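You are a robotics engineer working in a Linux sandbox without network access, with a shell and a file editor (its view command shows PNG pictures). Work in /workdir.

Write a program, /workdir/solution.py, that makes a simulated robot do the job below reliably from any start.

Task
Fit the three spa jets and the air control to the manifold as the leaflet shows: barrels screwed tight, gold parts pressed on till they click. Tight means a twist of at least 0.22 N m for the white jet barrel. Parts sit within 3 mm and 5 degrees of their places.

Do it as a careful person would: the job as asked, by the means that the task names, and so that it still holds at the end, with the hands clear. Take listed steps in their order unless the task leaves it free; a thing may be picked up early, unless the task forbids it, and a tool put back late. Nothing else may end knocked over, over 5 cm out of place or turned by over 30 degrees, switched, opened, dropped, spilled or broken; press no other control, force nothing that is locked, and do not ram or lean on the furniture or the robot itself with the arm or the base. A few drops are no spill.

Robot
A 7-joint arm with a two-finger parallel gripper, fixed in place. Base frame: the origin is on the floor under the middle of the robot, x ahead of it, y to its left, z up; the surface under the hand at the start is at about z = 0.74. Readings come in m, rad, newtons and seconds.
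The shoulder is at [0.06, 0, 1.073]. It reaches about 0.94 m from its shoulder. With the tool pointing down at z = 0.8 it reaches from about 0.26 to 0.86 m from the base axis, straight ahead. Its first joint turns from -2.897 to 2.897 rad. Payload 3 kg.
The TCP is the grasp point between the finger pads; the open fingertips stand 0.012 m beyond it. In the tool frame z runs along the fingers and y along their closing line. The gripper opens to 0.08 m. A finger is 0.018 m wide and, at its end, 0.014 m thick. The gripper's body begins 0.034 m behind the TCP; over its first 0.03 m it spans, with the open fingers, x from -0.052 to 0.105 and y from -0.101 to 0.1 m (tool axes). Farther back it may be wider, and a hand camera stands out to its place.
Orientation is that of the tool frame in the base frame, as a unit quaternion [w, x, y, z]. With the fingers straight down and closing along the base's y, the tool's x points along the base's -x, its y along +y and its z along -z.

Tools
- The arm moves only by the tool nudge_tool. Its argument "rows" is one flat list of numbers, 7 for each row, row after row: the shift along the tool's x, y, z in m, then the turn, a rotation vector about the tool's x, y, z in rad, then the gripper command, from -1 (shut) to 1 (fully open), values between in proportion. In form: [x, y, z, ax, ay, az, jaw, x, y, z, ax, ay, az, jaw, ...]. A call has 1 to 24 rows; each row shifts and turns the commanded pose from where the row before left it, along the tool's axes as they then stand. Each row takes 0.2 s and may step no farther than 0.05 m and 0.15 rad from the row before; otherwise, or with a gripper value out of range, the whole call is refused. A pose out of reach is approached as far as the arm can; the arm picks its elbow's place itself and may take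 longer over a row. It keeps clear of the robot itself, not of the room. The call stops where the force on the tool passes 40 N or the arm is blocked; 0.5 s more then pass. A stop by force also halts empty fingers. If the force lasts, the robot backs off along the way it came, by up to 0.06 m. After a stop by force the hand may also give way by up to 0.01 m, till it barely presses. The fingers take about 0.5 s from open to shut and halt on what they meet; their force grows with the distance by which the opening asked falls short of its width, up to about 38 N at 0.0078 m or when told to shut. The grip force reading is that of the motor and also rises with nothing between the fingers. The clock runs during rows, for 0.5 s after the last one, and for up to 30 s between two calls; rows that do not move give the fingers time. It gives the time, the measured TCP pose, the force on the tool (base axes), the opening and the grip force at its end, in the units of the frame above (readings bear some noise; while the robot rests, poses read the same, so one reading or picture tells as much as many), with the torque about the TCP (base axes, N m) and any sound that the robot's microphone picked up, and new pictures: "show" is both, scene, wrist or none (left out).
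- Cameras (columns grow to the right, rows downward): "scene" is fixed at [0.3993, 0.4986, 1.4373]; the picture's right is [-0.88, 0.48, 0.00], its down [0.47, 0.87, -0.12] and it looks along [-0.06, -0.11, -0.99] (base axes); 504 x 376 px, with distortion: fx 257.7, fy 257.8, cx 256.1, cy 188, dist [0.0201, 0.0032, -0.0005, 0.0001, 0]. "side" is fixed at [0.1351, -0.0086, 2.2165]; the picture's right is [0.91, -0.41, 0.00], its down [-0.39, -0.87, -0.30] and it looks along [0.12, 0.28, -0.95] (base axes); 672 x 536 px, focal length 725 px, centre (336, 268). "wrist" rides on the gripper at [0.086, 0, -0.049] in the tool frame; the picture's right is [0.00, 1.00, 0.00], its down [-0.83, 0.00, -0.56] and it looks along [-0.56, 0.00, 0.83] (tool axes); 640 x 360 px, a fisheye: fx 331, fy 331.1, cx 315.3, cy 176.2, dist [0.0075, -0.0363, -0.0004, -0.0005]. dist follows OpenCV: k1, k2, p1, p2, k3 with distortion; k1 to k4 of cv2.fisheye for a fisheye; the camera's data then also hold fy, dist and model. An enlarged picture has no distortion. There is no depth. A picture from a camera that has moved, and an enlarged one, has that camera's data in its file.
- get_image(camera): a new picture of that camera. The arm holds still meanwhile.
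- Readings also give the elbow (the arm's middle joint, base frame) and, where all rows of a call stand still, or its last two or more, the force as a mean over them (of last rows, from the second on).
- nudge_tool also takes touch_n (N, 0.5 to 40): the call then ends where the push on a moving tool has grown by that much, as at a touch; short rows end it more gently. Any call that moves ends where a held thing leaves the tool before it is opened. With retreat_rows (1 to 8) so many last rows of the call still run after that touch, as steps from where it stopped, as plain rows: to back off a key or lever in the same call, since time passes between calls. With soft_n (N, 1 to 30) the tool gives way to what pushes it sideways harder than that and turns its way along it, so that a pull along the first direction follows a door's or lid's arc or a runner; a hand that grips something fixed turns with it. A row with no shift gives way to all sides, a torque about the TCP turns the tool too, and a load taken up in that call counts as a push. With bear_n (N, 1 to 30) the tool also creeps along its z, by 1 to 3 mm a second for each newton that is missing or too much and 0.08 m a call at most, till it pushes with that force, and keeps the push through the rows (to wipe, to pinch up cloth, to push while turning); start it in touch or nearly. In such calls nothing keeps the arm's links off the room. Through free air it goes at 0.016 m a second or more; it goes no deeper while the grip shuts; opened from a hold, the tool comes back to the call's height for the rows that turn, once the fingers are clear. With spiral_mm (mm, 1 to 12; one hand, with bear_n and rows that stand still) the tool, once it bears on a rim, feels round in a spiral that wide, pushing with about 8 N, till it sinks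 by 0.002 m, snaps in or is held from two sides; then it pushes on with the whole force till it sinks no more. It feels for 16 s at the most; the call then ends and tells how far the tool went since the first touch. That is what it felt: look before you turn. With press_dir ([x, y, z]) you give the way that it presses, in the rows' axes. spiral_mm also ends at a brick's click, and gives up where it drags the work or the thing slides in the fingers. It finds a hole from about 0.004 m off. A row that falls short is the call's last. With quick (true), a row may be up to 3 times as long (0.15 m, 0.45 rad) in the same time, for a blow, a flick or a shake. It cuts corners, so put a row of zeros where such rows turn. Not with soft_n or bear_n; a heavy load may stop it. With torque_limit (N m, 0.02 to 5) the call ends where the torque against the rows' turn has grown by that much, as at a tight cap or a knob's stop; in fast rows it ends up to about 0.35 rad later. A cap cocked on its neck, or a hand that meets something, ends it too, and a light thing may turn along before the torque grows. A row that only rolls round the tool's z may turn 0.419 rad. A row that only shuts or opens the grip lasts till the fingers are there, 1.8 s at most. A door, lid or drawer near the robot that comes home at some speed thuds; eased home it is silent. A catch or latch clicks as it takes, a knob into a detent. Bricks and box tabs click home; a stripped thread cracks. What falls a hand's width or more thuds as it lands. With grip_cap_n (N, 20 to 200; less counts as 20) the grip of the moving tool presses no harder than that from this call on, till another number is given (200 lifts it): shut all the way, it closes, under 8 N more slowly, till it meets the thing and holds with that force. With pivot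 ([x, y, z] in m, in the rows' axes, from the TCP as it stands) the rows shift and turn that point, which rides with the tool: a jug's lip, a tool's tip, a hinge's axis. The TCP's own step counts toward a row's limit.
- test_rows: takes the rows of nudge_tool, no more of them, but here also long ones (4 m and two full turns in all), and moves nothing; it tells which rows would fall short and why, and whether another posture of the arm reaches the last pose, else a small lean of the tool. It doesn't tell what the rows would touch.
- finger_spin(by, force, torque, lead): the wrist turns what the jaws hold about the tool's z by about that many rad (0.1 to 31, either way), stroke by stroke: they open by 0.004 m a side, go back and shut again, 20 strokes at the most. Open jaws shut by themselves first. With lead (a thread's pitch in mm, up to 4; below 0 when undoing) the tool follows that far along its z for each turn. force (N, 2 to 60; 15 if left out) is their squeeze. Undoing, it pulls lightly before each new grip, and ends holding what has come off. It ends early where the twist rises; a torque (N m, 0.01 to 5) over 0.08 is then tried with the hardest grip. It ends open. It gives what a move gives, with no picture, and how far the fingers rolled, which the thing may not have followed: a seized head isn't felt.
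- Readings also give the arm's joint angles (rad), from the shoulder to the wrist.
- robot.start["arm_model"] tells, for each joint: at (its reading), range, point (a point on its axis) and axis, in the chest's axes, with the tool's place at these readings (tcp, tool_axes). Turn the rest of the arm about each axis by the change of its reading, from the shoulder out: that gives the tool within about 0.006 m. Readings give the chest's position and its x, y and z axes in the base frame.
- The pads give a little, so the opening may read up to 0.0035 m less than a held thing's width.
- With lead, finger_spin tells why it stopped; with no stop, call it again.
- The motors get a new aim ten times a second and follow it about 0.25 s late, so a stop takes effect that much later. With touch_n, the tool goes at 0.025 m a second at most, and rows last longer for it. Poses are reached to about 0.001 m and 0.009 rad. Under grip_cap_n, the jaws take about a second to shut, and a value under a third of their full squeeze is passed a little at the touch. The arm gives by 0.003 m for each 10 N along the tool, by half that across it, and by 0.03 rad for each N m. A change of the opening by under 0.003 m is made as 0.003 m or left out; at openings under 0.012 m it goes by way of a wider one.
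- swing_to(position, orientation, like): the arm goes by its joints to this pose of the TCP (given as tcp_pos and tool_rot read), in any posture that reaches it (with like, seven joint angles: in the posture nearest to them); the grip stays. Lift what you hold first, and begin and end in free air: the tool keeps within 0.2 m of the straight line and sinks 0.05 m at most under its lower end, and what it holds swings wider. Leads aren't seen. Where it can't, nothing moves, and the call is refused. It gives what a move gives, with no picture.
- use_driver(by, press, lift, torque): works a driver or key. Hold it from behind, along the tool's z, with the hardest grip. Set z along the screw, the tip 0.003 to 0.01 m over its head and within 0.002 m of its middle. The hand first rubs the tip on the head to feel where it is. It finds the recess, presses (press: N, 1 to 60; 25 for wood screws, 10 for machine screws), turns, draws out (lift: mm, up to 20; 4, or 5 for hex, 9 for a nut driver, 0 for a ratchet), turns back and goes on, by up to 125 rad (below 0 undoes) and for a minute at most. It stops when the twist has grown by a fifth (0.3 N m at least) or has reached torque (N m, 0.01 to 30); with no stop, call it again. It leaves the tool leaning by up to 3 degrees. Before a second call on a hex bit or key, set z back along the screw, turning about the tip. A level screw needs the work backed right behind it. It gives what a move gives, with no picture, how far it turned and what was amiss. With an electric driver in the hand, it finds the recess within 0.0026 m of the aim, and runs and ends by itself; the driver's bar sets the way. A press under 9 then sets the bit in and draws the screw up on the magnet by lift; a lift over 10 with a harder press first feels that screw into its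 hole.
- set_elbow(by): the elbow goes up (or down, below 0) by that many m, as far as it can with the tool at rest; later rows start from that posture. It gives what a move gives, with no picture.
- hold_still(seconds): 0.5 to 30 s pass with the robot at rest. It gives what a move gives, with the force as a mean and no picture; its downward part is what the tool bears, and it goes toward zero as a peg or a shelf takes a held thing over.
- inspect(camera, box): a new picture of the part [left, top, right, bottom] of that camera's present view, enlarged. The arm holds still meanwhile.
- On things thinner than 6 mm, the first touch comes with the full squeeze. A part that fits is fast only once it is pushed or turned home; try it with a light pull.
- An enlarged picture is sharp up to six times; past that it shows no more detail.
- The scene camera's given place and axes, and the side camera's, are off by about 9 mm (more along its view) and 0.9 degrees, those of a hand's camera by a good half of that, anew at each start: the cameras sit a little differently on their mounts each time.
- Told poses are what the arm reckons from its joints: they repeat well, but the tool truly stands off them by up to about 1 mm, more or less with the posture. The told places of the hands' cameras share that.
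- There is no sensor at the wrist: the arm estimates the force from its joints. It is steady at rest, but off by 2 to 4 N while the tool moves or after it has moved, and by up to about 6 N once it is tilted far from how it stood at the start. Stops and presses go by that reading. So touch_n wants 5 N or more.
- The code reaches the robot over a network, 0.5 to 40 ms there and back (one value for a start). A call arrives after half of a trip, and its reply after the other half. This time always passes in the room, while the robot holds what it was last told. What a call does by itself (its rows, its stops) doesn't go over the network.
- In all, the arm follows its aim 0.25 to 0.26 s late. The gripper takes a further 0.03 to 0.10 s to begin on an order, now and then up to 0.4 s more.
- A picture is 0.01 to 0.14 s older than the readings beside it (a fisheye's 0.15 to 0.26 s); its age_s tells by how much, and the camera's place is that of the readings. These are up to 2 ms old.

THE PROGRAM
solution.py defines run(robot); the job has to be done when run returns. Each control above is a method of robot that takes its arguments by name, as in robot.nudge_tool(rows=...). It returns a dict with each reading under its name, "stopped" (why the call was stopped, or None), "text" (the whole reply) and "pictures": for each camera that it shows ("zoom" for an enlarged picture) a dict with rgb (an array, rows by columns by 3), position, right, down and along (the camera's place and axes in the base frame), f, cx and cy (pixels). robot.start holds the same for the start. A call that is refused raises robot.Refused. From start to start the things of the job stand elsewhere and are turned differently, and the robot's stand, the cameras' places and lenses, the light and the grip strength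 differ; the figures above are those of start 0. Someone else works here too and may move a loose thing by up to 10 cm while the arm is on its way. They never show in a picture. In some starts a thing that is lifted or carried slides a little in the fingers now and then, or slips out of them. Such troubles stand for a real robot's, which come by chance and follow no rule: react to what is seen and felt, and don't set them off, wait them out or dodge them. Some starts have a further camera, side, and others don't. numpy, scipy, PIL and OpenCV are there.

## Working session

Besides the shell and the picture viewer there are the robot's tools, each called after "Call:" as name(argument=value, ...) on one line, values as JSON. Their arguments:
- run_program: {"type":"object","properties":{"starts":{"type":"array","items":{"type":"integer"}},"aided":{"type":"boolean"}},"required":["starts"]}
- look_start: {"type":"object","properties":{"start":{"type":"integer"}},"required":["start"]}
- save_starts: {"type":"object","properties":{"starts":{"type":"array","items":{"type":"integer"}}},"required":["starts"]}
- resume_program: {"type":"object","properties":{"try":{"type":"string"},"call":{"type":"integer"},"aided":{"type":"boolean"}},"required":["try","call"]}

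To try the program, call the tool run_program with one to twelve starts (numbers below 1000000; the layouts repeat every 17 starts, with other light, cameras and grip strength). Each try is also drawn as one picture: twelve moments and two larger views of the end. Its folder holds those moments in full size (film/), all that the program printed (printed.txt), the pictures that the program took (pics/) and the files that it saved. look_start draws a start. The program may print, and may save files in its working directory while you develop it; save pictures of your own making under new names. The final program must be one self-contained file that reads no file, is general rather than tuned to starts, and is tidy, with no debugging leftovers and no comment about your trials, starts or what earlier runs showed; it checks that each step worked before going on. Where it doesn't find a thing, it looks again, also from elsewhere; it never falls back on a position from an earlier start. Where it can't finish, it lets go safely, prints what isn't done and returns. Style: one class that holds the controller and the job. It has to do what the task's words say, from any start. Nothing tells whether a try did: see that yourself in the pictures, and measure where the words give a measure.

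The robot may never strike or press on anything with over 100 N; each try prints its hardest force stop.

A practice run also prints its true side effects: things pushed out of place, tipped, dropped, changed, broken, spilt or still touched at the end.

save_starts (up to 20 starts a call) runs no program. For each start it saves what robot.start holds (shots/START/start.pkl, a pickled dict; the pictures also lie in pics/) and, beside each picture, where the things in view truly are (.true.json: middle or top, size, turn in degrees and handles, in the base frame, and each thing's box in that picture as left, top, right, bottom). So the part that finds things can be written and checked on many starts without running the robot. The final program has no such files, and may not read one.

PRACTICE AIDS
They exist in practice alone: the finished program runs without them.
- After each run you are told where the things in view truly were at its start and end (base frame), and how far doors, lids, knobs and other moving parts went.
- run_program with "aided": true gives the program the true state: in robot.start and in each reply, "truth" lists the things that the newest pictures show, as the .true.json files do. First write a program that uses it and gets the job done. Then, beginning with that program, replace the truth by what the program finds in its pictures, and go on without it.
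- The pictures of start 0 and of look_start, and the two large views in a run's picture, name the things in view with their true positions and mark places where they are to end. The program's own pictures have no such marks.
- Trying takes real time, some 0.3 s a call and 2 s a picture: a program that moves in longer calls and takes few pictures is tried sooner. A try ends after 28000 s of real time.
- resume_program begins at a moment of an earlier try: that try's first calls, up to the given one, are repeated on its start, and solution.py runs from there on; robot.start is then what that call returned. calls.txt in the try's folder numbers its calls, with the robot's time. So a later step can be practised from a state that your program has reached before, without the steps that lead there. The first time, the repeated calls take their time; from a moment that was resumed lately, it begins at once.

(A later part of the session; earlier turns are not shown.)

```bash
cd /workdir; sed -n 420,900p dev/sol.py
```

```text
        soft = cv2.GaussianBlur(np.sqrt(rgb + 8), (0, 0), 1.0)
        grain = max(0.06, 2 * np.median(np.linalg.norm(np.gradient(soft, axis=1), axis=2)))
        dy, dx = np.gradient(cv2.resize(soft, None, fx=0.5, fy=0.5, interpolation=cv2.INTER_AREA), axis=(0, 1))
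        full = np.sqrt((dx ** 2 + dy ** 2).sum(2)) + 1e-6
        ridges = [np.minimum(full / (4 * grain), 1)
                  * (np.linalg.norm(dx * np.cos(a) + dy * np.sin(a), axis=2) / full) ** 8
                  for a in np.arange(8) * np.pi / 8]
        red, green, blue = np.log(soft ** 2).transpose(2, 0, 1)
        axes = Rotation.from_matrix(np.array([shot["right"], shot["down"], shot["along"]]).T)
        return Record(rgb=rgb, soft=soft, grain=grain, ridges=np.array(ridges, np.float32),
                      hues=np.dstack([red - green, blue - green, green]), tcp=tcp,
                      eye=np.array(shot["position"]), axes=axes.as_matrix(), f=shot["f"],
                      centre=np.array([shot["cx"], shot["cy"]]))

    def shoot(self, point=None, half_size=None):
        """An enlarged wrist picture of what lies round a point, or of the whole view."""
        pixel, half = self.lens.centre - [0, 33], 240
        if point is not None:
            ray = self.unit((point - self.pose[:3]) @ self.rot @ self.lens.axes - self.mount[:3])
            pixel = self.lens.centre + self.lens.f * np.arccos(ray[2]) * self.unit(ray[:2])
            distance = np.linalg.norm((point - self.pose[:3]) @ self.rot @ self.lens.axes - self.mount[:3])
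            half = self.lens.f * np.arctan2(half_size, distance)
        pixel = np.clip(pixel, 8, np.array(self.lens.size) - 8)
        half = np.minimum(half, np.minimum(pixel, self.lens.size - pixel))
        reply = self.robot.inspect(camera="wrist", box=[int(v) for v in (*pixel - half, *pixel + half)])
        return self.develop(reply["pictures"]["zoom"], self.pose[:3].copy())

    def view_pose(self, point, yaw, pitch, rise, distance):
        """The pose from which the point shows so far above the camera's axis, at this distance."""
        axes = self.orient(yaw, pitch) @ self.lens.axes
        eye = point - distance * (axes @ [0, -np.sin(rise), np.cos(rise)])
        return np.r_[eye - axes @ self.mount[:3], yaw, pitch]

    def eye(self, pose):
        return pose[:3] + self.orient(*pose[3:]) @ self.lens.axes @ self.mount[:3]

    def go_look(self, point, yaw, pitch=0.0, distance=0.2, unlike=None):
        """Moves to a clear, steep view of the point, with the hand turned about as asked."""
        options = []
        for turn, tilt, rise, more in product(np.arange(-6, 7) * np.pi / 6, (pitch, 0, 0.3, 0.6, -0.3),
                                              (0.38, 0.2, 0.0, -0.12), (0, 0.05)):
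            pose = self.view_pose(point, yaw + turn, tilt, rise, distance + more)
            if self.reachable(pose):
                sight = self.unit(self.eye(pose) - point)
                cost = np.arccos(sight[2]) + 0.6 * abs(turn) + 1.5 * abs(tilt - pitch) + 2 * more
                if unlike is None or sight @ unlike < np.cos(0.45):
                    options.append((cost, pose))
        blocks = self.obstacles()
        walls = np.array(self.stack_blocks() + self.manifold_blocks() + self.leaflet_blocks())
        walls = walls[self.gaps(point[None], walls)[0] > 0]
        best = None
        for cost, pose in sorted(options, key=lambda option: option[0]):
            if best is not None and cost > best[0]:
                break
            if self.clearance(pose, self.opening, blocks) > 0.025:
                line = point + np.linspace(0, 1, 25)[:, None] * (self.eye(pose) - point)
                gap = np.where(line[:, 2:] < walls[:, 6], self.gaps(line, walls), 1).min()
                cost += 40 * max(0.02 - gap, 0)
                if best is None or cost < best[0]:
                    best = cost, pose
        if best is None:
            raise Setback("there is no view of the place")
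        self.travel(best[1])

    # ---------------------------------------------------------------- matching shapes to edges

    def outline(self, shape, eye):
        """Points and tangents of the edges that show to an eye given in the part's own frame."""
        r, z = shape.section.T
        dr, dz = (np.roll(shape.section, -1, 0) - shape.section).T
        away, bearing = np.hypot(*eye[:2]) + 1e-6, np.arctan2(eye[1], eye[0])
        turn = np.linspace(0, 2 * np.pi, 90, endpoint=False)
        facing = dz[:, None] * (away * np.cos(turn - bearing) - r[:, None]) > (dr * (eye[2] - z))[:, None]
        before = np.roll(facing, 1, 0)
        i, j = np.nonzero(np.where(shape.crease[:, None], facing | before, facing != before) & (r[:, None] > 0))
        c, s = np.cos(turn[j]), np.sin(turn[j])
        points, tangents = [np.c_[r[i] * c, r[i] * s, z[i]]], [np.c_[-s, c, 0 * c]]
        for i in np.nonzero(dz > 0.5 * MM)[0]:
            grazing = (r[i] + dr[i] / dz[i] * (eye[2] - z[i])) / away
            if abs(grazing) < 1:
                count = int(np.hypot(dr[i], dz[i]) / MM) + 1
                share = (np.arange(count)[:, None] + 0.5) / count
                for sign in (-1, 1):
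                    outward = self.level(bearing + sign * np.arccos(grazing))
                    side = dr[i] * outward + dz[i] * UP
                    points.append(r[i] * outward + z[i] * UP + share * side)
                    tangents.append(np.tile(self.unit(side), (count, 1)))
        points, tangents = np.vstack(points), np.vstack(tangents)
        march = points[:, None] + self.unit(eye - points)[:, None] * np.arange(0.5, 60, 0.6)[:, None] * MM
        hidden = shape.solid[np.clip((march[..., 2] * 1e4 + 50.5).astype(int), 0, 699),
                             np.minimum((np.hypot(march[..., 0], march[..., 1]) * 1e4 + 0.5).astype(int), 399)]
        shown = ~hidden.any(1)
        return points[shown], tangents[shown]

    def edges(self, picture, shape, foot, axis):
        """A part's expected edges: their offsets from its foot, their pixels and their normals."""
        frame = self.frame(axis)
        points, tangents = self.outline(shape, frame @ (self.camera(picture)[0] - foot))
        points, tangents = points @ frame, tangents @ frame
        pixels = self.project(picture, foot + points)
        along = self.unit(self.project(picture, foot + points + 1e-4 * tangents) - pixels)
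        return points, pixels, along[:, ::-1] * [1, -1]

    def snap(self, picture, pixels, normals, reach):
        """The way along each normal to the nearest clear edge, and how much to trust it."""
        steps = np.arange(-reach - 1.5, reach + 1.6, 0.5)
        strip = self.sample(picture.soft, pixels[:, None] + normals[:, None] * steps[:, None])
        slope = np.linalg.norm(strip[:, 2:] - strip[:, :-2], axis=-1)
        left, mid, right, steps = slope[:, :-2], slope[:, 1:-1], slope[:, 2:], steps[2:-2]
        peaks = np.where((mid >= left) & (mid > right), np.sqrt(mid) * np.exp(-(steps / reach) ** 2), 0)
        best = np.arange(len(pixels)), peaks.argmax(1)
        left, mid, right = left[best], mid[best], right[best]
        way = steps[best[1]] + 0.25 * np.clip((left - right) / np.minimum(left - 2 * mid + right, -1e-9), -2, 2)
        usable = (peaks[best] > 0) & (pixels.min(1) > 3) & (pixels.max(1) < len(picture.soft) - 4)
        return way, np.clip(mid / picture.grain - 1, 0, 1) * usable

    @staticmethod
    def best_shift(picture, pixels, normals, reach):
        """The shift in pixels that lays these edges best onto the picture's, and its score."""
        reach, size = int(reach / 2) + 1, picture.ridges.shape[1]
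        ridges = np.pad(picture.ridges, ((0, 0), (2 * reach,) * 2, (2 * reach,) * 2))
        bins = np.round(np.arctan2(normals[:, 1], normals[:, 0]) / np.pi * 8).astype(int) % 8
        total = np.zeros((2 * reach + 1,) * 2, np.float32)
        for (u, v), direction in zip(np.round((pixels - 0.5) / 2).astype(int) + reach, bins):
            if min(u, v) >= 0 and max(u, v) < size + 2 * reach:
                total += ridges[direction, v:v + 2 * reach + 1, u:u + 2 * reach + 1]
        row, column = np.unravel_index(total.argmax(), total.shape)
        return 2.0 * (np.array([column, row]) - reach), total.max() / len(pixels)

    def refine(self, pictures, shape, foot, axis, slack, basis):
        """Moves a part onto the pictures' edges; slack is its play along and about the basis."""
        pivot = foot + axis * shape.height / 2
        spread = np.r_[slack, np.full(2 * len(pictures) - 2, 0.5 * MM)]
        scales = [self.scale(picture, pivot) for picture in pictures]

        def state(x):
            x = x * spread
            drifts = np.r_[0, 0, x[6:]].reshape(-1, 2) * np.array(scales)[:, None]
            return Rotation.from_rotvec(basis @ x[3:6]).as_matrix(), pivot + basis @ x[:3], drifts

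        def misses(x):
            turn, centre, drifts = state(x)
            return np.concatenate([
                ((self.project(picture, centre + points @ turn.T) + drift - goals) * normals).sum(1)
                / max(1.0, 0.3 * MM * scale)
                for picture, scale, drift, (points, goals, normals) in zip(pictures, scales, drifts, links)])

        x = np.zeros(len(spread))
        for reach in (1.4, 0.8, 0.5):
            turn, centre, drifts = state(x)
            now = centre + turn @ (foot - pivot)
            links, trust = [], []
            for picture, scale, drift in zip(pictures, scales, drifts):
                points, pixels, normals = self.edges(picture, shape, now, turn @ axis)
                way, weight = self.snap(picture, pixels + drift, normals, max(2.0, reach * MM * scale))
                links.append(((points + now - centre) @ turn, pixels + drift + normals * way[:, None], normals))
                trust.append(weight)
            trust = np.concatenate(trust)
            x = least_squares(lambda x: np.r_[x, 0.5 * trust * np.arcsinh(2 * misses(x))], x, max_nfev=6).x
        turn, centre, _ = state(x)
        return Record(shape=shape, foot=centre + turn @ (foot - pivot), axis=turn @ axis,
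                      support=np.mean(trust * (np.abs(misses(x)) < 1)))

    def match(self, pictures, guesses, search, slack, basis=np.eye(3), keep=1):
        """The best supported part among guesses (shape, foot, axis, normal of its plane of drift)."""
        picture, ranked = pictures[0], []
        eye, axes = self.camera(picture)
        for shape, foot, axis, normal in guesses:
            centre = foot + axis * shape.height / 2
            _, pixels, normals = self.edges(picture, shape, foot, axis)
            shift, score = self.best_shift(picture, pixels, normals, search * self.scale(picture, centre))
            ray = axes @ np.r_[(self.project(picture, centre) + shift - picture.centre) / picture.f, 1]
            moved = eye + ray * ((centre - eye) @ normal) / (ray @ normal)
            ranked.append((score, shape, foot + moved - centre, axis))
        ranked.sort(key=lambda entry: -entry[0])
        fits = [self.refine(pictures, *entry[1:], slack, basis) for entry in ranked[:keep]]
        return max(fits, key=lambda fit: fit.support)

    # ---------------------------------------------------------------- finding things

    def ground(self, middle, half, cell, height):
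        """A square grid of points at this height, rows along y."""
        ticks = np.arange(-half, half, cell)
        return np.stack(np.broadcast_arrays(middle[0] + ticks[None], middle[1] + ticks[:, None], height), -1)

    def best_place(self, grid, layers, headings, rate):
        """The place and heading that rate best; rate reads the layers by offsets along and ahead."""
        cell, size = grid[0, 1, 0] - grid[0, 0, 0], len(grid)
        pad = int(0.25 / cell)
        layers = [np.pad(layer, pad, mode="edge") for layer in layers]
        best = -np.inf, None, None
        for heading in headings:
            def read(layer, alongs, aheads, heading=heading):
                offsets = [along * self.level(heading) + ahead * self.level(heading + np.pi / 2)
                           for along, ahead in product(alongs, aheads)]
                corners = np.round(np.array(offsets)[:, :2] / cell).astype(int) + pad
                return np.array([layers[layer][j:j + size, i:i + size] for i, j in corners])
            rating = rate(read)
            place = np.unravel_index(rating.argmax(), rating.shape)
            if rating[place] > best[0]:
                best = rating[place], grid[place].copy(), heading
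        return best

    def spot_manifold(self, picture):
        """Looks for the white plate with four darker ports in a row; tells how well it matched."""
        grid = self.ground((0.2, 0.0), 0.8, 4 * MM, self.table + PLATE_HEIGHT + 0.006)
        pale = self.sample(picture.rgb.min(2), self.project(picture, grid)) * self.in_view(picture, grid) + 5
        layers = [np.log(cv2.GaussianBlur(pale, (0, 0), 1)),
                  cv2.erode(np.log(cv2.GaussianBlur(pale, (0, 0), 2)), np.ones((3, 3)))]
        row = (np.arange(4) - 1.5) * PORT_PITCH

        def rate(read):
            plate = read(0, (-0.15, -PORT_PITCH, 0, PORT_PITCH, 0.15), (-0.025, 0.025))
            white = plate.mean(0)
            ports = np.minimum(white - read(1, row, [0]).max(0), 0.6)
            beside = white - np.maximum(read(0, row, [-0.065]).mean(0), read(0, row, [0.065]).mean(0))
            return ports + np.minimum(ports, beside) - 2 * (white - plate.min(0))

        rating, middle, heading = self.best_place(grid, layers, np.radians(np.arange(0, 180, 2)), rate)
        if rating > 0.15:
            middle[2] = self.table + PLATE_HEIGHT
            self.heading = self.azimuth(middle) + (heading - self.azimuth(middle)) % np.pi
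            self.ports = middle + np.outer(row, self.level(self.heading))
        return rating

    def calibrate(self, pictures):
        """Solves for the camera's true mount and the ports' places from views of the ports."""
        shape, given, links = self.shapes["port"], self.mount.copy(), []
        sightings = [(n, port) for n, port in product(range(len(pictures)), range(4))
                     if self.in_view(pictures[n], self.ports[port] + 0.02 * UP, 40)]

        def state(x):
            drifts = x[15:].reshape(-1, 2) * [[picture.f / 0.2] for picture in pictures]
            return x[:6], np.c_[x[6:14].reshape(4, 2), np.full(4, x[14])], drifts

        def misses(x):
            mount, ports, drifts = state(x)
            return [((self.project(pictures[n], ports[port] + points, mount) + drifts[n] - goals) * normals).sum(1)
                    for (n, port), (points, goals, normals) in zip(sightings, links)]

        x = np.r_[given, self.ports[:, :2].ravel(), self.ports[0, 2], np.zeros(2 * len(pictures))]
        for reach in (None, 5, 3, 2):
            drifts, links, trust = state(x)[2], [], []
            for n, port in sightings:
                picture, foot = pictures[n], self.ports[port]
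                points, pixels, normals = self.edges(picture, shape, foot, UP)
                if reach is None:
                    shift = self.best_shift(picture, pixels, normals, 0.028 * self.scale(picture, foot))[0]
                    weight = np.full(len(pixels), 0.2)
                else:
                    way, weight = self.snap(picture, pixels + drifts[n], normals, reach)
                    shift = drifts[n] + normals * way[:, None]
                links.append((points, pixels + shift, normals))
                trust.append(weight)
            weights, sharp = 0.3 * np.concatenate(trust), 4.0 if reach is None else 0.7
            x = least_squares(lambda x: np.r_[(x[:6] - given) / 0.01, x[15:] / (0.3 * MM),
                                              weights * np.arcsinh(np.concatenate(misses(x)) / sharp)],
                              x, x_scale=MM, max_nfev=10).x
            self.mount, self.ports, _ = state(x)
        self.table = self.ports[0, 2] - PLATE_HEIGHT
        row = self.ports[3] - self.ports[0]
        self.heading += (np.arctan2(row[1], row[0]) - self.heading + np.pi) % (2 * np.pi) - np.pi
        support = np.median([np.mean(weight * (np.abs(miss) < 1)) for weight, miss in zip(trust, misses(x))])
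        spacing = np.linalg.norm(np.diff(self.ports, axis=0), axis=1)
        return support > 0.5 and np.ptp(spacing) < 2 * MM

    def hues_at(self, picture, alongs, aheads, height):
        points = np.array([[self.manifold_point(along, ahead, height) for along in alongs] for ahead in aheads])
        return self.sample(picture.hues, self.project(picture, points))[self.in_view(picture, points)]

    def learn_hues(self, picture):
        """Takes the hues of the bare table and of white from the manifold's surroundings."""
        beside = self.hues_at(picture, np.linspace(-0.25, 0.25, 50), (-0.11, -0.08, 0.08, 0.11), 0)
        plate = self.hues_at(picture, (-PORT_PITCH, 0, PORT_PITCH), np.linspace(-0.03, 0.03, 9), PLATE_HEIGHT)
        self.table_hue, self.white_hue = np.median(beside, 0), np.median(plate, 0)

    def labels_ahead(self, picture):
        """Whether the ports' labels lie on the side that puts AIR at the first port."""
        alongs = np.add.outer((np.arange(4) - 1.5) * PORT_PITCH, np.linspace(-0.012, 0.012, 13)).ravel()
        ahead, behind = (self.hues_at(picture, alongs, side * np.linspace(0.032, 0.04, 5), PLATE_HEIGHT)[:, 2]
                         for side in (1, -1))
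        return ahead.std() > behind.std()

    def map_table(self, pictures):
        """Finds the table's outline and the foot of the leaflet; tells whether the leaflet showed."""
        grid = self.ground(self.manifold_point(0), 0.76, 4 * MM, self.table)
        bare = np.zeros(grid.shape[:2], np.float32)
        seen = np.zeros(grid.shape[:2], bool)
        for picture in pictures:
            hues = self.sample(cv2.GaussianBlur(picture.hues, (0, 0), 1), self.project(picture, grid))
            shown = self.in_view(picture, grid)
            bare[shown & (np.linalg.norm((hues - self.table_hue)[..., :2], axis=-1) < 0.085)] = 1
            seen |= shown
        solid = cv2.morphologyEx(bare.astype(np.uint8), cv2.MORPH_OPEN, np.ones((7, 7), np.uint8))
        _, labels, stats, _ = cv2.connectedComponentsWithStats(solid)
        top = grid[labels == 1 + stats[1:, cv2.CC_STAT_AREA].argmax()]
        self.table_edge = cv2.convexHull(top[:, :2].astype(np.float32))
        front = np.linspace(-0.2, 0.2, 15)

        def rate(read):
            edge = read(0, front, (0.005, 0.015)).mean(0) + read(1, front, (-0.005, -0.03)).mean(0)
            ends = (read(0, (-LEAFLET_HALF - 0.008, LEAFLET_HALF + 0.008), (-0.008, -0.016)).mean(0)
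                    + read(1, (-LEAFLET_HALF + 0.006, LEAFLET_HALF - 0.006), (-0.008, -0.016)).mean(0))
            return edge + 0.5 * ends - 2 + 0.5 * read(2, (-0.2, 0.2), (-0.12,)).min(0)

        inside = np.zeros(grid.shape[:2], np.float32)
        cv2.fillConvexPoly(inside, np.round((self.table_edge - grid[0, 0, :2]) / (4 * MM)).astype(np.int32), 1)
        layers = [cv2.GaussianBlur(layer, (0, 0), 0.8) for layer in (bare, seen * (1 - bare) * inside, inside)]
        rating, foot, heading = self.best_place(grid, layers, self.heading + np.radians(np.arange(-45, 46)), rate)
        if rating > 0.5:
            self.leaflet = foot, heading
        return rating > 0.5

    def inside_table(self, point):
        """How far inside the table's edge the point lies."""
        return cv2.pointPolygonTest(self.table_edge, (float(point[0]), float(point[1])), True)

    def shade(self, grid, eye, blocks, margin, lowest=None):
        """The cells of a level grid that these blocks, grown by the margin, hide from the eye."""
        mask = np.zeros(grid.shape[:2], np.uint8)
        cell, height = grid[0, 1, 0] - grid[0, 0, 0], grid[0, 0, 2]
        for x, y, heading, length, width, rounding, top in blocks:
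            corners = []
            for angle in (np.arange(12) + 0.5) * np.pi / 6:
                c, s = np.cos(angle), np.sin(angle)
                along, ahead = np.sign(c) * length + c * (rounding + margin), np.sign(s) * width + s * (rounding + margin)
                corner = [x, y, 0] + along * self.level(heading) + ahead * self.level(heading + np.pi / 2)
                for z in (self.table if lowest is None else lowest, min(top, eye[2] - 0.02)):
                    corners.append((eye + (corner - eye) * (eye[2] - height) / (eye[2] - z) - grid[0, 0])[:2] / cell)
            cv2.fillConvexPoly(mask, cv2.convexHull(np.round(corners).astype(np.int32)), 1)
        return mask > 0

    @staticmethod
    def disc(cells):
        return cv2.getStructuringElement(cv2.MORPH_ELLIPSE, (2 * int(cells) + 1,) * 2)

    def blobs(self, picture):
        """Patches of the parts' colours, seen from above, and the cells that were seen well."""
        eye, cell, plate = self.camera(picture)[0], 1.5 * MM, self.ports[0, 2]
        drop = eye[2] - self.table - 0.02
        grid = self.ground(eye, 1.1 * drop, cell, self.table + 0.02)
        blur = max(0.5, 0.4 * cell * picture.f / drop)
        hues = self.sample(cv2.GaussianBlur(picture.hues, (0, 0), blur), self.project(picture, grid))
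        red, blue, light = (hues - self.white_hue).transpose(2, 0, 1)

        def grown(mask, by):
            return cv2.dilate(mask.astype(np.uint8), self.disc(by / cell)) > 0

        on_table = np.zeros(grid.shape[:2], np.uint8)
        edge = eye[:2] + (self.table_edge - eye[:2]) * drop / (drop + 0.02)
        cv2.fillConvexPoly(on_table, np.round((edge - grid[0, 0, :2]) / cell).astype(np.int32), 1)
        shown = self.in_view(picture, grid)
        usable = (shown & (on_table > 0) & ~self.shade(grid, eye, self.leaflet_blocks(), 0.008)
                  & ~self.shade(grid, eye, self.stack_blocks(), 0.005, plate))
        manifold = self.shade(grid, eye, self.manifold_blocks(), 0.005)
        clean = (*self.manifold_point(0, -0.006)[:2], self.heading, PLATE_HALF[0] - 0.008, 0.032, 0, plate)
        on_plate = self.shade(grid, eye, [clean], 0, plate)
        masks = {"blue": (blue > 0.25) & (red < -0.15), "red": (red > 0.55) & (blue > -0.3),
                 "gold": (blue < -0.5) & (red < -0.45 * blue)}
        brown = (red > 0.12) & (blue < -0.12) & ~masks["red"] & ~grown(masks["gold"], 0.004)
        turn = np.arange(16) * np.pi / 8
        ring = [np.sort([np.roll(light, np.round(radius / cell * np.array([np.sin(a), np.cos(a)])).astype(int), (0, 1))
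                         for a in turn], 0) for radius in (0.009, 0.019, 0.028)]
        darkness = np.minimum(ring[0][8], ring[2][8]) - ring[1][12]
        masks["black"] = grown((darkness > 0.3) & (ring[1][12] < -0.9), 0.006)
        taken = grown(masks["blue"] | masks["red"] | masks["gold"] | brown, 0.007) | grown(masks["black"], 0.024)
        contrast = cv2.morphologyEx(light, cv2.MORPH_GRADIENT, self.disc(2))
        foreign = np.linalg.norm((hues - self.table_hue)[..., :2], axis=-1) > 0.075
        masks["pale"] = foreign & (contrast > 0.3) & ~taken & (on_plate | ~manifold) & ~grown(on_table == 0, 0.008)
        masks["brown"] = brown
        whole = ~grown(~shown, 0.003)
        steep = np.linalg.norm(grid[..., :2] - eye[:2], axis=-1) < 0.9 * drop
        found = []
        for colour, mask in masks.items():
            mask = cv2.morphologyEx((mask & usable).astype(np.uint8), cv2.MORPH_CLOSE, self.disc(4))
            for contour in cv2.findContours(mask, cv2.RETR_EXTERNAL, cv2.CHAIN_APPROX_NONE)[0]:
                (u, v), sides, angle = cv2.minAreaRect(contour)
                place = int(round(v)), int(round(u))
                if (cv2.contourArea(contour) * cell ** 2 > 50e-6 and steep[place]
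                        and whole[contour[:, 0, 1], contour[:, 0, 0]].all()):
                    found.append(Record(colour=colour, point=grid[place], length=max(sides) * cell,
                                        breadth=min(sides) * cell, on_plate=on_plate[place],
                                        heading=np.radians(angle + 90 * (sides[0] < sides[1]))))
        clear = ~grown(~(usable & (on_plate | ~manifold)), 0.02) & ~grown(~shown, 0.045) & steep
        return found, grid, clear

    def note_things(self, picture):
        """Brings the list of loose parts, and the gasket strip's place, up to date with a picture."""
        blobs, grid, clear = self.blobs(picture)
        eye, found = self.camera(picture)[0], []
        for blob in blobs:
            if blob.colour == "brown" and 0.2 < blob.length < 0.25 and blob.breadth < 0.085:
                self.strip = eye + (blob.point - eye) * (eye[2] - self.table - 0.008) / (eye[2] - blob.point[2]), blob.heading
        for blob in blobs:
            shapes = [self.shapes[kind] for kind in PARTS if PARTS[kind][0] == blob.colour]
            if not shapes or blob.length > 0.12:
                continue
            floor = self.ports[0, 2] if blob.on_plate else self.table
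            if blob.colour == "black" and self.strip is not None:
                pegs = self.strip[0] + np.outer((-1, 0, 1), PEG_PITCH * self.level(self.strip[1]))
                floor += PEG_HEIGHT * (np.linalg.norm((pegs - blob.point)[:, :2], axis=1).min() < 0.025)
            guesses = []
            for shape in shapes:
                centre = eye + (blob.point - eye) * (eye[2] - floor - shape.height / 2) / (eye[2] - blob.point[2])
                guesses.append((shape, centre - UP * shape.height / 2, UP, UP))
            thing = self.match([picture], guesses, 0.018, (0.01, 0.01, 1e-5, 1e-5, 1e-5, 1e-5), keep=2)
            thing.sure = thing.support > 0.55
            if not thing.sure:
                thing.shape, thing.foot = min(guesses, key=lambda guess: abs(2.1 * guess[0].radius - blob.length))[:2]
            thing.floor = floor
            found.append(thing)
        kept = []
        for thing in self.things:
            centre = self.middle(thing)
            spot = eye + (centre - eye) * (eye[2] - grid[0, 0, 2]) / (eye[2] - centre[2])
            column, row = np.round((spot - grid[0, 0])[:2] / (1.5 * MM)).astype(int)
            twins = [new for new in found if np.linalg.norm((self.middle(new) - centre)[:2]) < 0.022]
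            in_sight = min(row, column) >= 0 and max(row, column) < len(grid) and clear[row, column]
            if twins and thing.sure and not in_sight and not any(new.sure for new in twins):
                found = [new for new in found if all(new is not twin for twin in twins)]
                kept.append(thing)
            elif not twins and not in_sight:
                kept.append(thing)
        for thing in sorted(found, key=lambda new: -new.support):
            if all(np.linalg.norm((self.middle(thing) - self.middle(other))[:2]) > 0.022 for other in kept):
                kept.append(thing)
        self.things = kept
```

```bash
cd /workdir; cat dev/off.py; cat dev/t8.py; cat dev/c1.py; cat dev/base.py | head -120; ls runs/013_start17 runs/013_start17/pics
```

```text
import sys; sys.path.insert(0,'/workdir/dev')
from sol import *
import pickle,glob,time,json
np.set_printoptions(precision=1, suppress=True, linewidth=200)
NAMES={'gasket':'gasket','nozzle':'nozzle','barrel':'barrel','spout':'spout','ring':'ring','spool':'spool','knob':'cap'}
def logs(only=None):
    for d in sorted(glob.glob('/workdir/runs/01[34]_start*')):
        if only and d[-2:] not in only: continue
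        st,log=pickle.load(open(d+'/log.pkl','rb')); j=SpaJetFitter(Record(start=st))
        pics=[j.develop(l[3],l[1]) for l in log if l[0]!='move']
        truth={(t['name'],tuple(t['centre'])) for l in log if l[0]!='move' for t in l[4]}
        yield d,j,pics,truth
from off import *
cal=pickle.load(open('/workdir/dev/cal.pkl','rb')); ims=[]
for d,j,pics,truth in logs(sys.argv[1:]):
    t0=time.time(); j.mount,j.ports=cal[d]; j.table=j.ports[0,2]-PLATE_HEIGHT; r=j.ports[3]-j.ports[0]; j.heading=np.arctan2(r[1],r[0])
    j.learn_hues(pics[0]); ok=j.map_table(pics[:3])
    for p in pics[:3]: j.note_things(p)
    line=f"{d[-2:]} lab {j.labels_ahead(pics[0])} leaf {ok} strip {j.strip is not None} n={len(j.things)} {time.time()-t0:.1f}s"; used=set(); errs=[]
    for n,c in truth:
        k=[v for a,v in NAMES.items() if a in n][0]; ds=[np.linalg.norm((j.middle(t)-c)[:2]) for t in j.things]; i=np.argmin(ds); t=j.things[i]
        if ds[i]>0.02: line+=f' MISS {k}{c[:2]}'; continue
        used.add(i); errs.append(ds[i]*1e3)
        if t.shape.kind!=k or not t.sure or ds[i]>0.004: line+=f' [{k}->{t.shape.kind} {ds[i]*1e3:.0f}mm s{t.support:.2f}]'
    print(line,'med %.1f'%np.median(errs),'extra',[(t.shape.kind,round(float(t.support),2))+(() if t.shape.kind=='cap' and t.sure else tuple(t.foot.round(3).tolist())) for i,t in enumerate(j.things) if i not in used])
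    for p in pics[:3]:
        im=p.rgb.astype('u1')[...,::-1].copy()
        for x,y,h,a,b,r,top in j.obstacles():
            an=(np.arange(24)+.5)*np.pi/12; P=np.array([x,y,top])+np.outer(np.sign(np.cos(an))*a+r*np.cos(an),j.level(h))+np.outer(np.sign(np.sin(an))*b+r*np.sin(an),j.level(h+np.pi/2))
            cv2.polylines(im,[np.clip(j.project(p,P),-3000,3000).astype('i')],True,(255,0,255))
        cv2.polylines(im,[np.clip(j.project(p,np.c_[j.table_edge[:,0],np.full(len(j.table_edge),j.table)]),-3000,3000).astype('i')],True,(0,255,255))
        ims.append(im)
if len(ims)<=9: cv2.imwrite('/workdir/pics/m.png',np.vstack([np.hstack(ims[i:i+3]) for i in range(0,len(ims),3)]))
from types import SimpleNamespace as Record
import cv2, numpy as np, pickle, time
from scipy.spatial.transform import Rotation
np.set_printoptions(precision=4, suppress=True, linewidth=200)
UP=np.array([0,0,1.0]); TABLE=0.74
class Job:
    def __init__(self,robot):
        self.robot=robot; self.read(robot.start); self.aim=self.pos,self.rot; self.opening=0.08
        w=robot.start['pictures']['wrist']; A=np.array([w['right'],w['down'],w['along']]).T
        self.mount=np.r_[(w['position']-self.pos)@A,0,0,0]; self.lens=self.rot.T@A; self.log=[]
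    def read(self,r):
        self.reply=r; self.pos=np.array(r['tcp_pos']); w,x,y,z=r['tool_rot']; self.rot=Rotation.from_quat([x,y,z,w]).as_matrix()
        az=np.arctan2(self.pos[1],self.pos[0]-0.06); yaw=np.arctan2(-self.rot[0,1],self.rot[1,1])
        self.yaw=az+(yaw-az+2.356)%(2*np.pi)-2.356; self.pitch=np.arctan2(self.rot[2,0],-self.rot[2,2])
        return r
    @staticmethod
    def orient(yaw,pitch):
        return Rotation.from_euler('ZY',[yaw,np.pi+pitch]).as_matrix()
    def rows(self,way,speed):
        rows=[]; pos,rot=self.aim; last=np.r_[pos,self.yaw,self.pitch]
        for goal in way:
            d=goal-last; n=int(max(np.linalg.norm(d[:3])/(0.2*speed),np.linalg.norm(d[3:])/0.135))+1
            for i in range(1,n+1):
                s=last+d*i/n; R=self.orient(*s[3:])
                rows.append([*(s[:3]-pos)@rot,*Rotation.from_matrix(rot.T@R).as_rotvec(),self.opening/0.04-1]); pos,rot=s[:3],R
            last=goal
        return rows
    def move(self,*way,speed=0.24,**k):
        rows=self.rows(way,speed)+[[0]*6+[self.opening/0.04-1]]*2
        for i in range(0,len(rows),24):
            r=self.read(self.robot.nudge_tool(rows=np.ravel(rows[i:i+24]).tolist(),**k))
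            if r['stopped']: print('STOP',r['stopped']); break
        p,R=way[-1][:3],self.orient(*way[-1][3:]); e=self.pos-p; rv=Rotation.from_matrix(self.rot@R.T).as_rotvec()
        self.log.append(('move',e,rv,r['joint angles'],r['time']))
        self.aim=(p+0.3*e,Rotation.from_rotvec(0.3*rv).as_matrix()@R) if np.linalg.norm(e)<0.003 and np.linalg.norm(rv)<0.03 else (self.pos,self.rot)
    def view(self,target,yaw,pitch,rise,dist):
        A=self.orient(yaw,pitch)@self.lens
        return np.r_[target-dist*(A@[0,-np.sin(rise),np.cos(rise)])-A@self.mount[:3],yaw,pitch]
    def shoot(self,rise,half,tag):
        v=176-331*rise; h=min(v,360-v,half)
        r=self.robot.inspect(camera='wrist',box=[int(315-half),int(v-h),int(315+half),int(v+h)]); c=r['pictures']['zoom']
        self.log.append((tag,self.pos,self.rot,c,r.get('truth')))
        return self.pic_of(c)
    def pic_of(self,c):
        return Record(rgb=c['rgb'].astype('f'),eye=np.array(c['position']),axes=np.array([c['right'],c['down'],c['along']]).T,f=c['f'],c=np.array([c['cx'],c['cy']]))
    def project(self,p,P):
        d=(P-p.eye)@p.axes
        return p.c+p.f*d[...,:2]/np.maximum(d[...,2:],1e-3)
    def find(self,p,cell=0.004):
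        xs=np.arange(-0.4,0.9,cell); ys=np.arange(-0.9,0.9,cell)
        G=np.stack(np.broadcast_arrays(xs[None],ys[:,None],0.808),-1); uv=self.project(p,G).astype('f')
        g=cv2.remap(p.rgb.min(2),uv[...,0],uv[...,1],cv2.INTER_LINEAR)+5
        lg=np.log(cv2.GaussianBlur(g,(0,0),0.004/cell))
        dark=np.log(cv2.GaussianBlur(g,(0,0),0.008/cell)); dark=cv2.erode(dark,np.ones((3,3)))
        best=(-9,)
        pad=int(0.2/cell); L=np.pad(lg,pad,constant_values=1.6); Dk=np.pad(dark,pad,constant_values=1.6)
        def at(im,v):
            i,j=np.round(v/cell).astype(int)+pad
            return im[j:j+len(ys),i:i+len(xs)]
        S=(np.arange(4)-1.5)*0.082
        for a in np.radians(np.arange(0,180,2)):
            u=np.array([np.cos(a),np.sin(a)]); v=np.array([-u[1],u[0]])
            W=[at(L,s*u+t*v) for s in (-0.152,-0.082,0,0.082,0.152) for t in (-0.025,0.025)]
            white=np.mean(W,0); spread=white-np.min(W,0)
            port=white-np.max([at(Dk,s*u) for s in S],0)
            out=white-np.maximum(*[np.mean([at(L,s*u+t*v) for s in S],0) for t in (-0.065,0.065)])
            sc=np.minimum(port,0.6)+np.minimum(np.minimum(port,out),0.6)-2*spread
            j,i=np.unravel_index(sc.argmax(),sc.shape)
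            if sc[j,i]>best[0]: best=(sc[j,i],G[j,i],a)
        sc,c,a=best; az=np.arctan2(c[1],c[0]); a=az+(a-az)%np.pi
        print('manifold',sc,c,a); self.score=sc
        return c,a
    def run(self):
        c,a=self.find(self.pic_of(self.robot.start['pictures']['scene'])); u=np.array([np.cos(a),np.sin(a),0])
        self.opening=0.0
        self.move(self.view(np.r_[(c+u*0.04)[:2],TABLE],a,0.36,0.237,0.43)); pic=self.shoot(0.1,240,'survey')
        c,a=self.find(pic); u=np.array([np.cos(a),np.sin(a),0]); c[2]=0.815
        if self.score<0.5: return
        for s in (0.36,-0.28):
            self.move(self.view(np.r_[(c+u*s)[:2],TABLE],a,0.36,0.237,0.43)); self.shoot(0.1,240,'survey')
        for k in range(4):
            self.move(self.view(c+u*(k-1.5)*0.082,a,0,0.25,0.15)); self.shoot(0.2,150,'port')
        self.move(self.view(c+u*0.041,a-1.57,-0.45,0,0.2)); self.shoot(0,150,'cal')
        self.move(self.view(c+u*0.041,a-3.0,0,0.25,0.15)); self.shoot(0.2,150,'cal')
        self.move(self.view(c-u*0.041,a-3.0,0.55,0.05,0.19)); self.shoot(0.05,150,'cal')
        pickle.dump((self.robot.start,self.log),open('log.pkl','wb'))
def run(robot): Job(robot).run()
import numpy as np, cv2, time, pickle
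from scipy.spatial.transform import Rotation as Rot
np.set_printoptions(precision=4, suppress=True, linewidth=200)
CAM_P=np.array([0.086,0,-0.049])
def down(yaw, pitch=0.0):
    c,s=np.cos(yaw),np.sin(yaw)
    R=np.array([[-c,-s,0],[-s,c,0],[0,0,-1.0]])
    return R@Rot.from_rotvec([0,pitch,0]).as_matrix()
class B:
    def __init__(s,robot):
        s.robot=robot; s.jaw=1.0; s.take(robot.start)
    def take(s,r):
        s.r=r
        if 'tcp_pos' in r:
            s.p=np.array(r['tcp_pos']); q=r['tool_rot']; s.R=Rot.from_quat([q[1],q[2],q[3],q[0]]).as_matrix()
            s.q=np.array(r['joint angles'])
        return r
    def rows(s,way,step=0.045,turn=0.14):
        p,R=s.p,s.R; out=[]
        for (p1,R1) in way:
            p1=np.array(p1,float); rv=Rot.from_matrix(R.T@R1).as_rotvec()
            n=int(max(1,np.ceil(np.linalg.norm(p1-p)/step),np.ceil(np.linalg.norm(rv)/turn)))
            d=(p1-p)/n; dR=Rot.from_rotvec(rv/n).as_matrix()
            for i in range(n):
                out.append(list(R.T@d)+list(rv/n)+[s.jaw]); R=R@dR
            p=p1
        return out
    def send(s,rows,**k):
        for i in range(0,len(rows),24):
            r=s.take(s.robot.nudge_tool(rows=[float(v) for row in rows[i:i+24] for v in row],**k))
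            if r['stopped']: print('STOP',r['stopped']); break
        return r
    def go(s,p,R=None,step=0.045,**k):
        R=s.R if R is None else R
        r=s.send(s.rows([(p,R)],step),**k)
        e=s.p-p
        if np.linalg.norm(e)>0.002: print('off',e)
        return r
    def grip(s,j,**k):
        s.jaw=j
        return s.send([[0,0,0,0,0,0,j]],**k)
    def campose(s,target,yaw,pitch,dist):
        R=down(yaw,pitch); al=R@np.array([-0.56,0,0.83]); 
        return np.array(target)-al*dist-R@CAM_P,R
    def zoom(s,cx=315,cy=176,k=3):
        w,h=640/k,360/k
        return s.robot.inspect(camera='wrist',box=[max(0,int(cx-w/2)),max(0,int(cy-h/2)),min(640,int(cx+w/2)),min(360,int(cy+h/2))])
    def log(s,t):
        print(t,'p',s.p,'F',s.r.get('force'),'T',s.r.get('ft_torque'),'w',s.r.get('grip_width'),'gf',s.r.get('gripper_force'),'t',s.r.get('time'))
        known=('time','tcp_pos','tool_rot','force','ft_torque','grip_width','gripper_force','joint angles','elbow','chest')
        for l in s.r['text'].split('\n'):
            if not l.startswith(known): print('    >',l)
runs/013_start17:
calls.txt
film
film.png
log.pkl
pics
printed.txt
solution.py

runs/013_start17/pics:
000_scene.json
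000_scene.png
000_side.json
000_side.png
000_wrist.json
000_wrist.png
003_zoom.json
003_zoom.png
005_zoom.json
005_zoom.png
008_zoom.json
008_zoom.png
010_zoom.json
010_zoom.png
012_zoom.json
012_zoom.png
014_zoom.json
014_zoom.png
017_zoom.json
017_zoom.png
019_zoom.json
019_zoom.png
022_zoom.json
022_zoom.png
024_zoom.json
024_zoom.png
```

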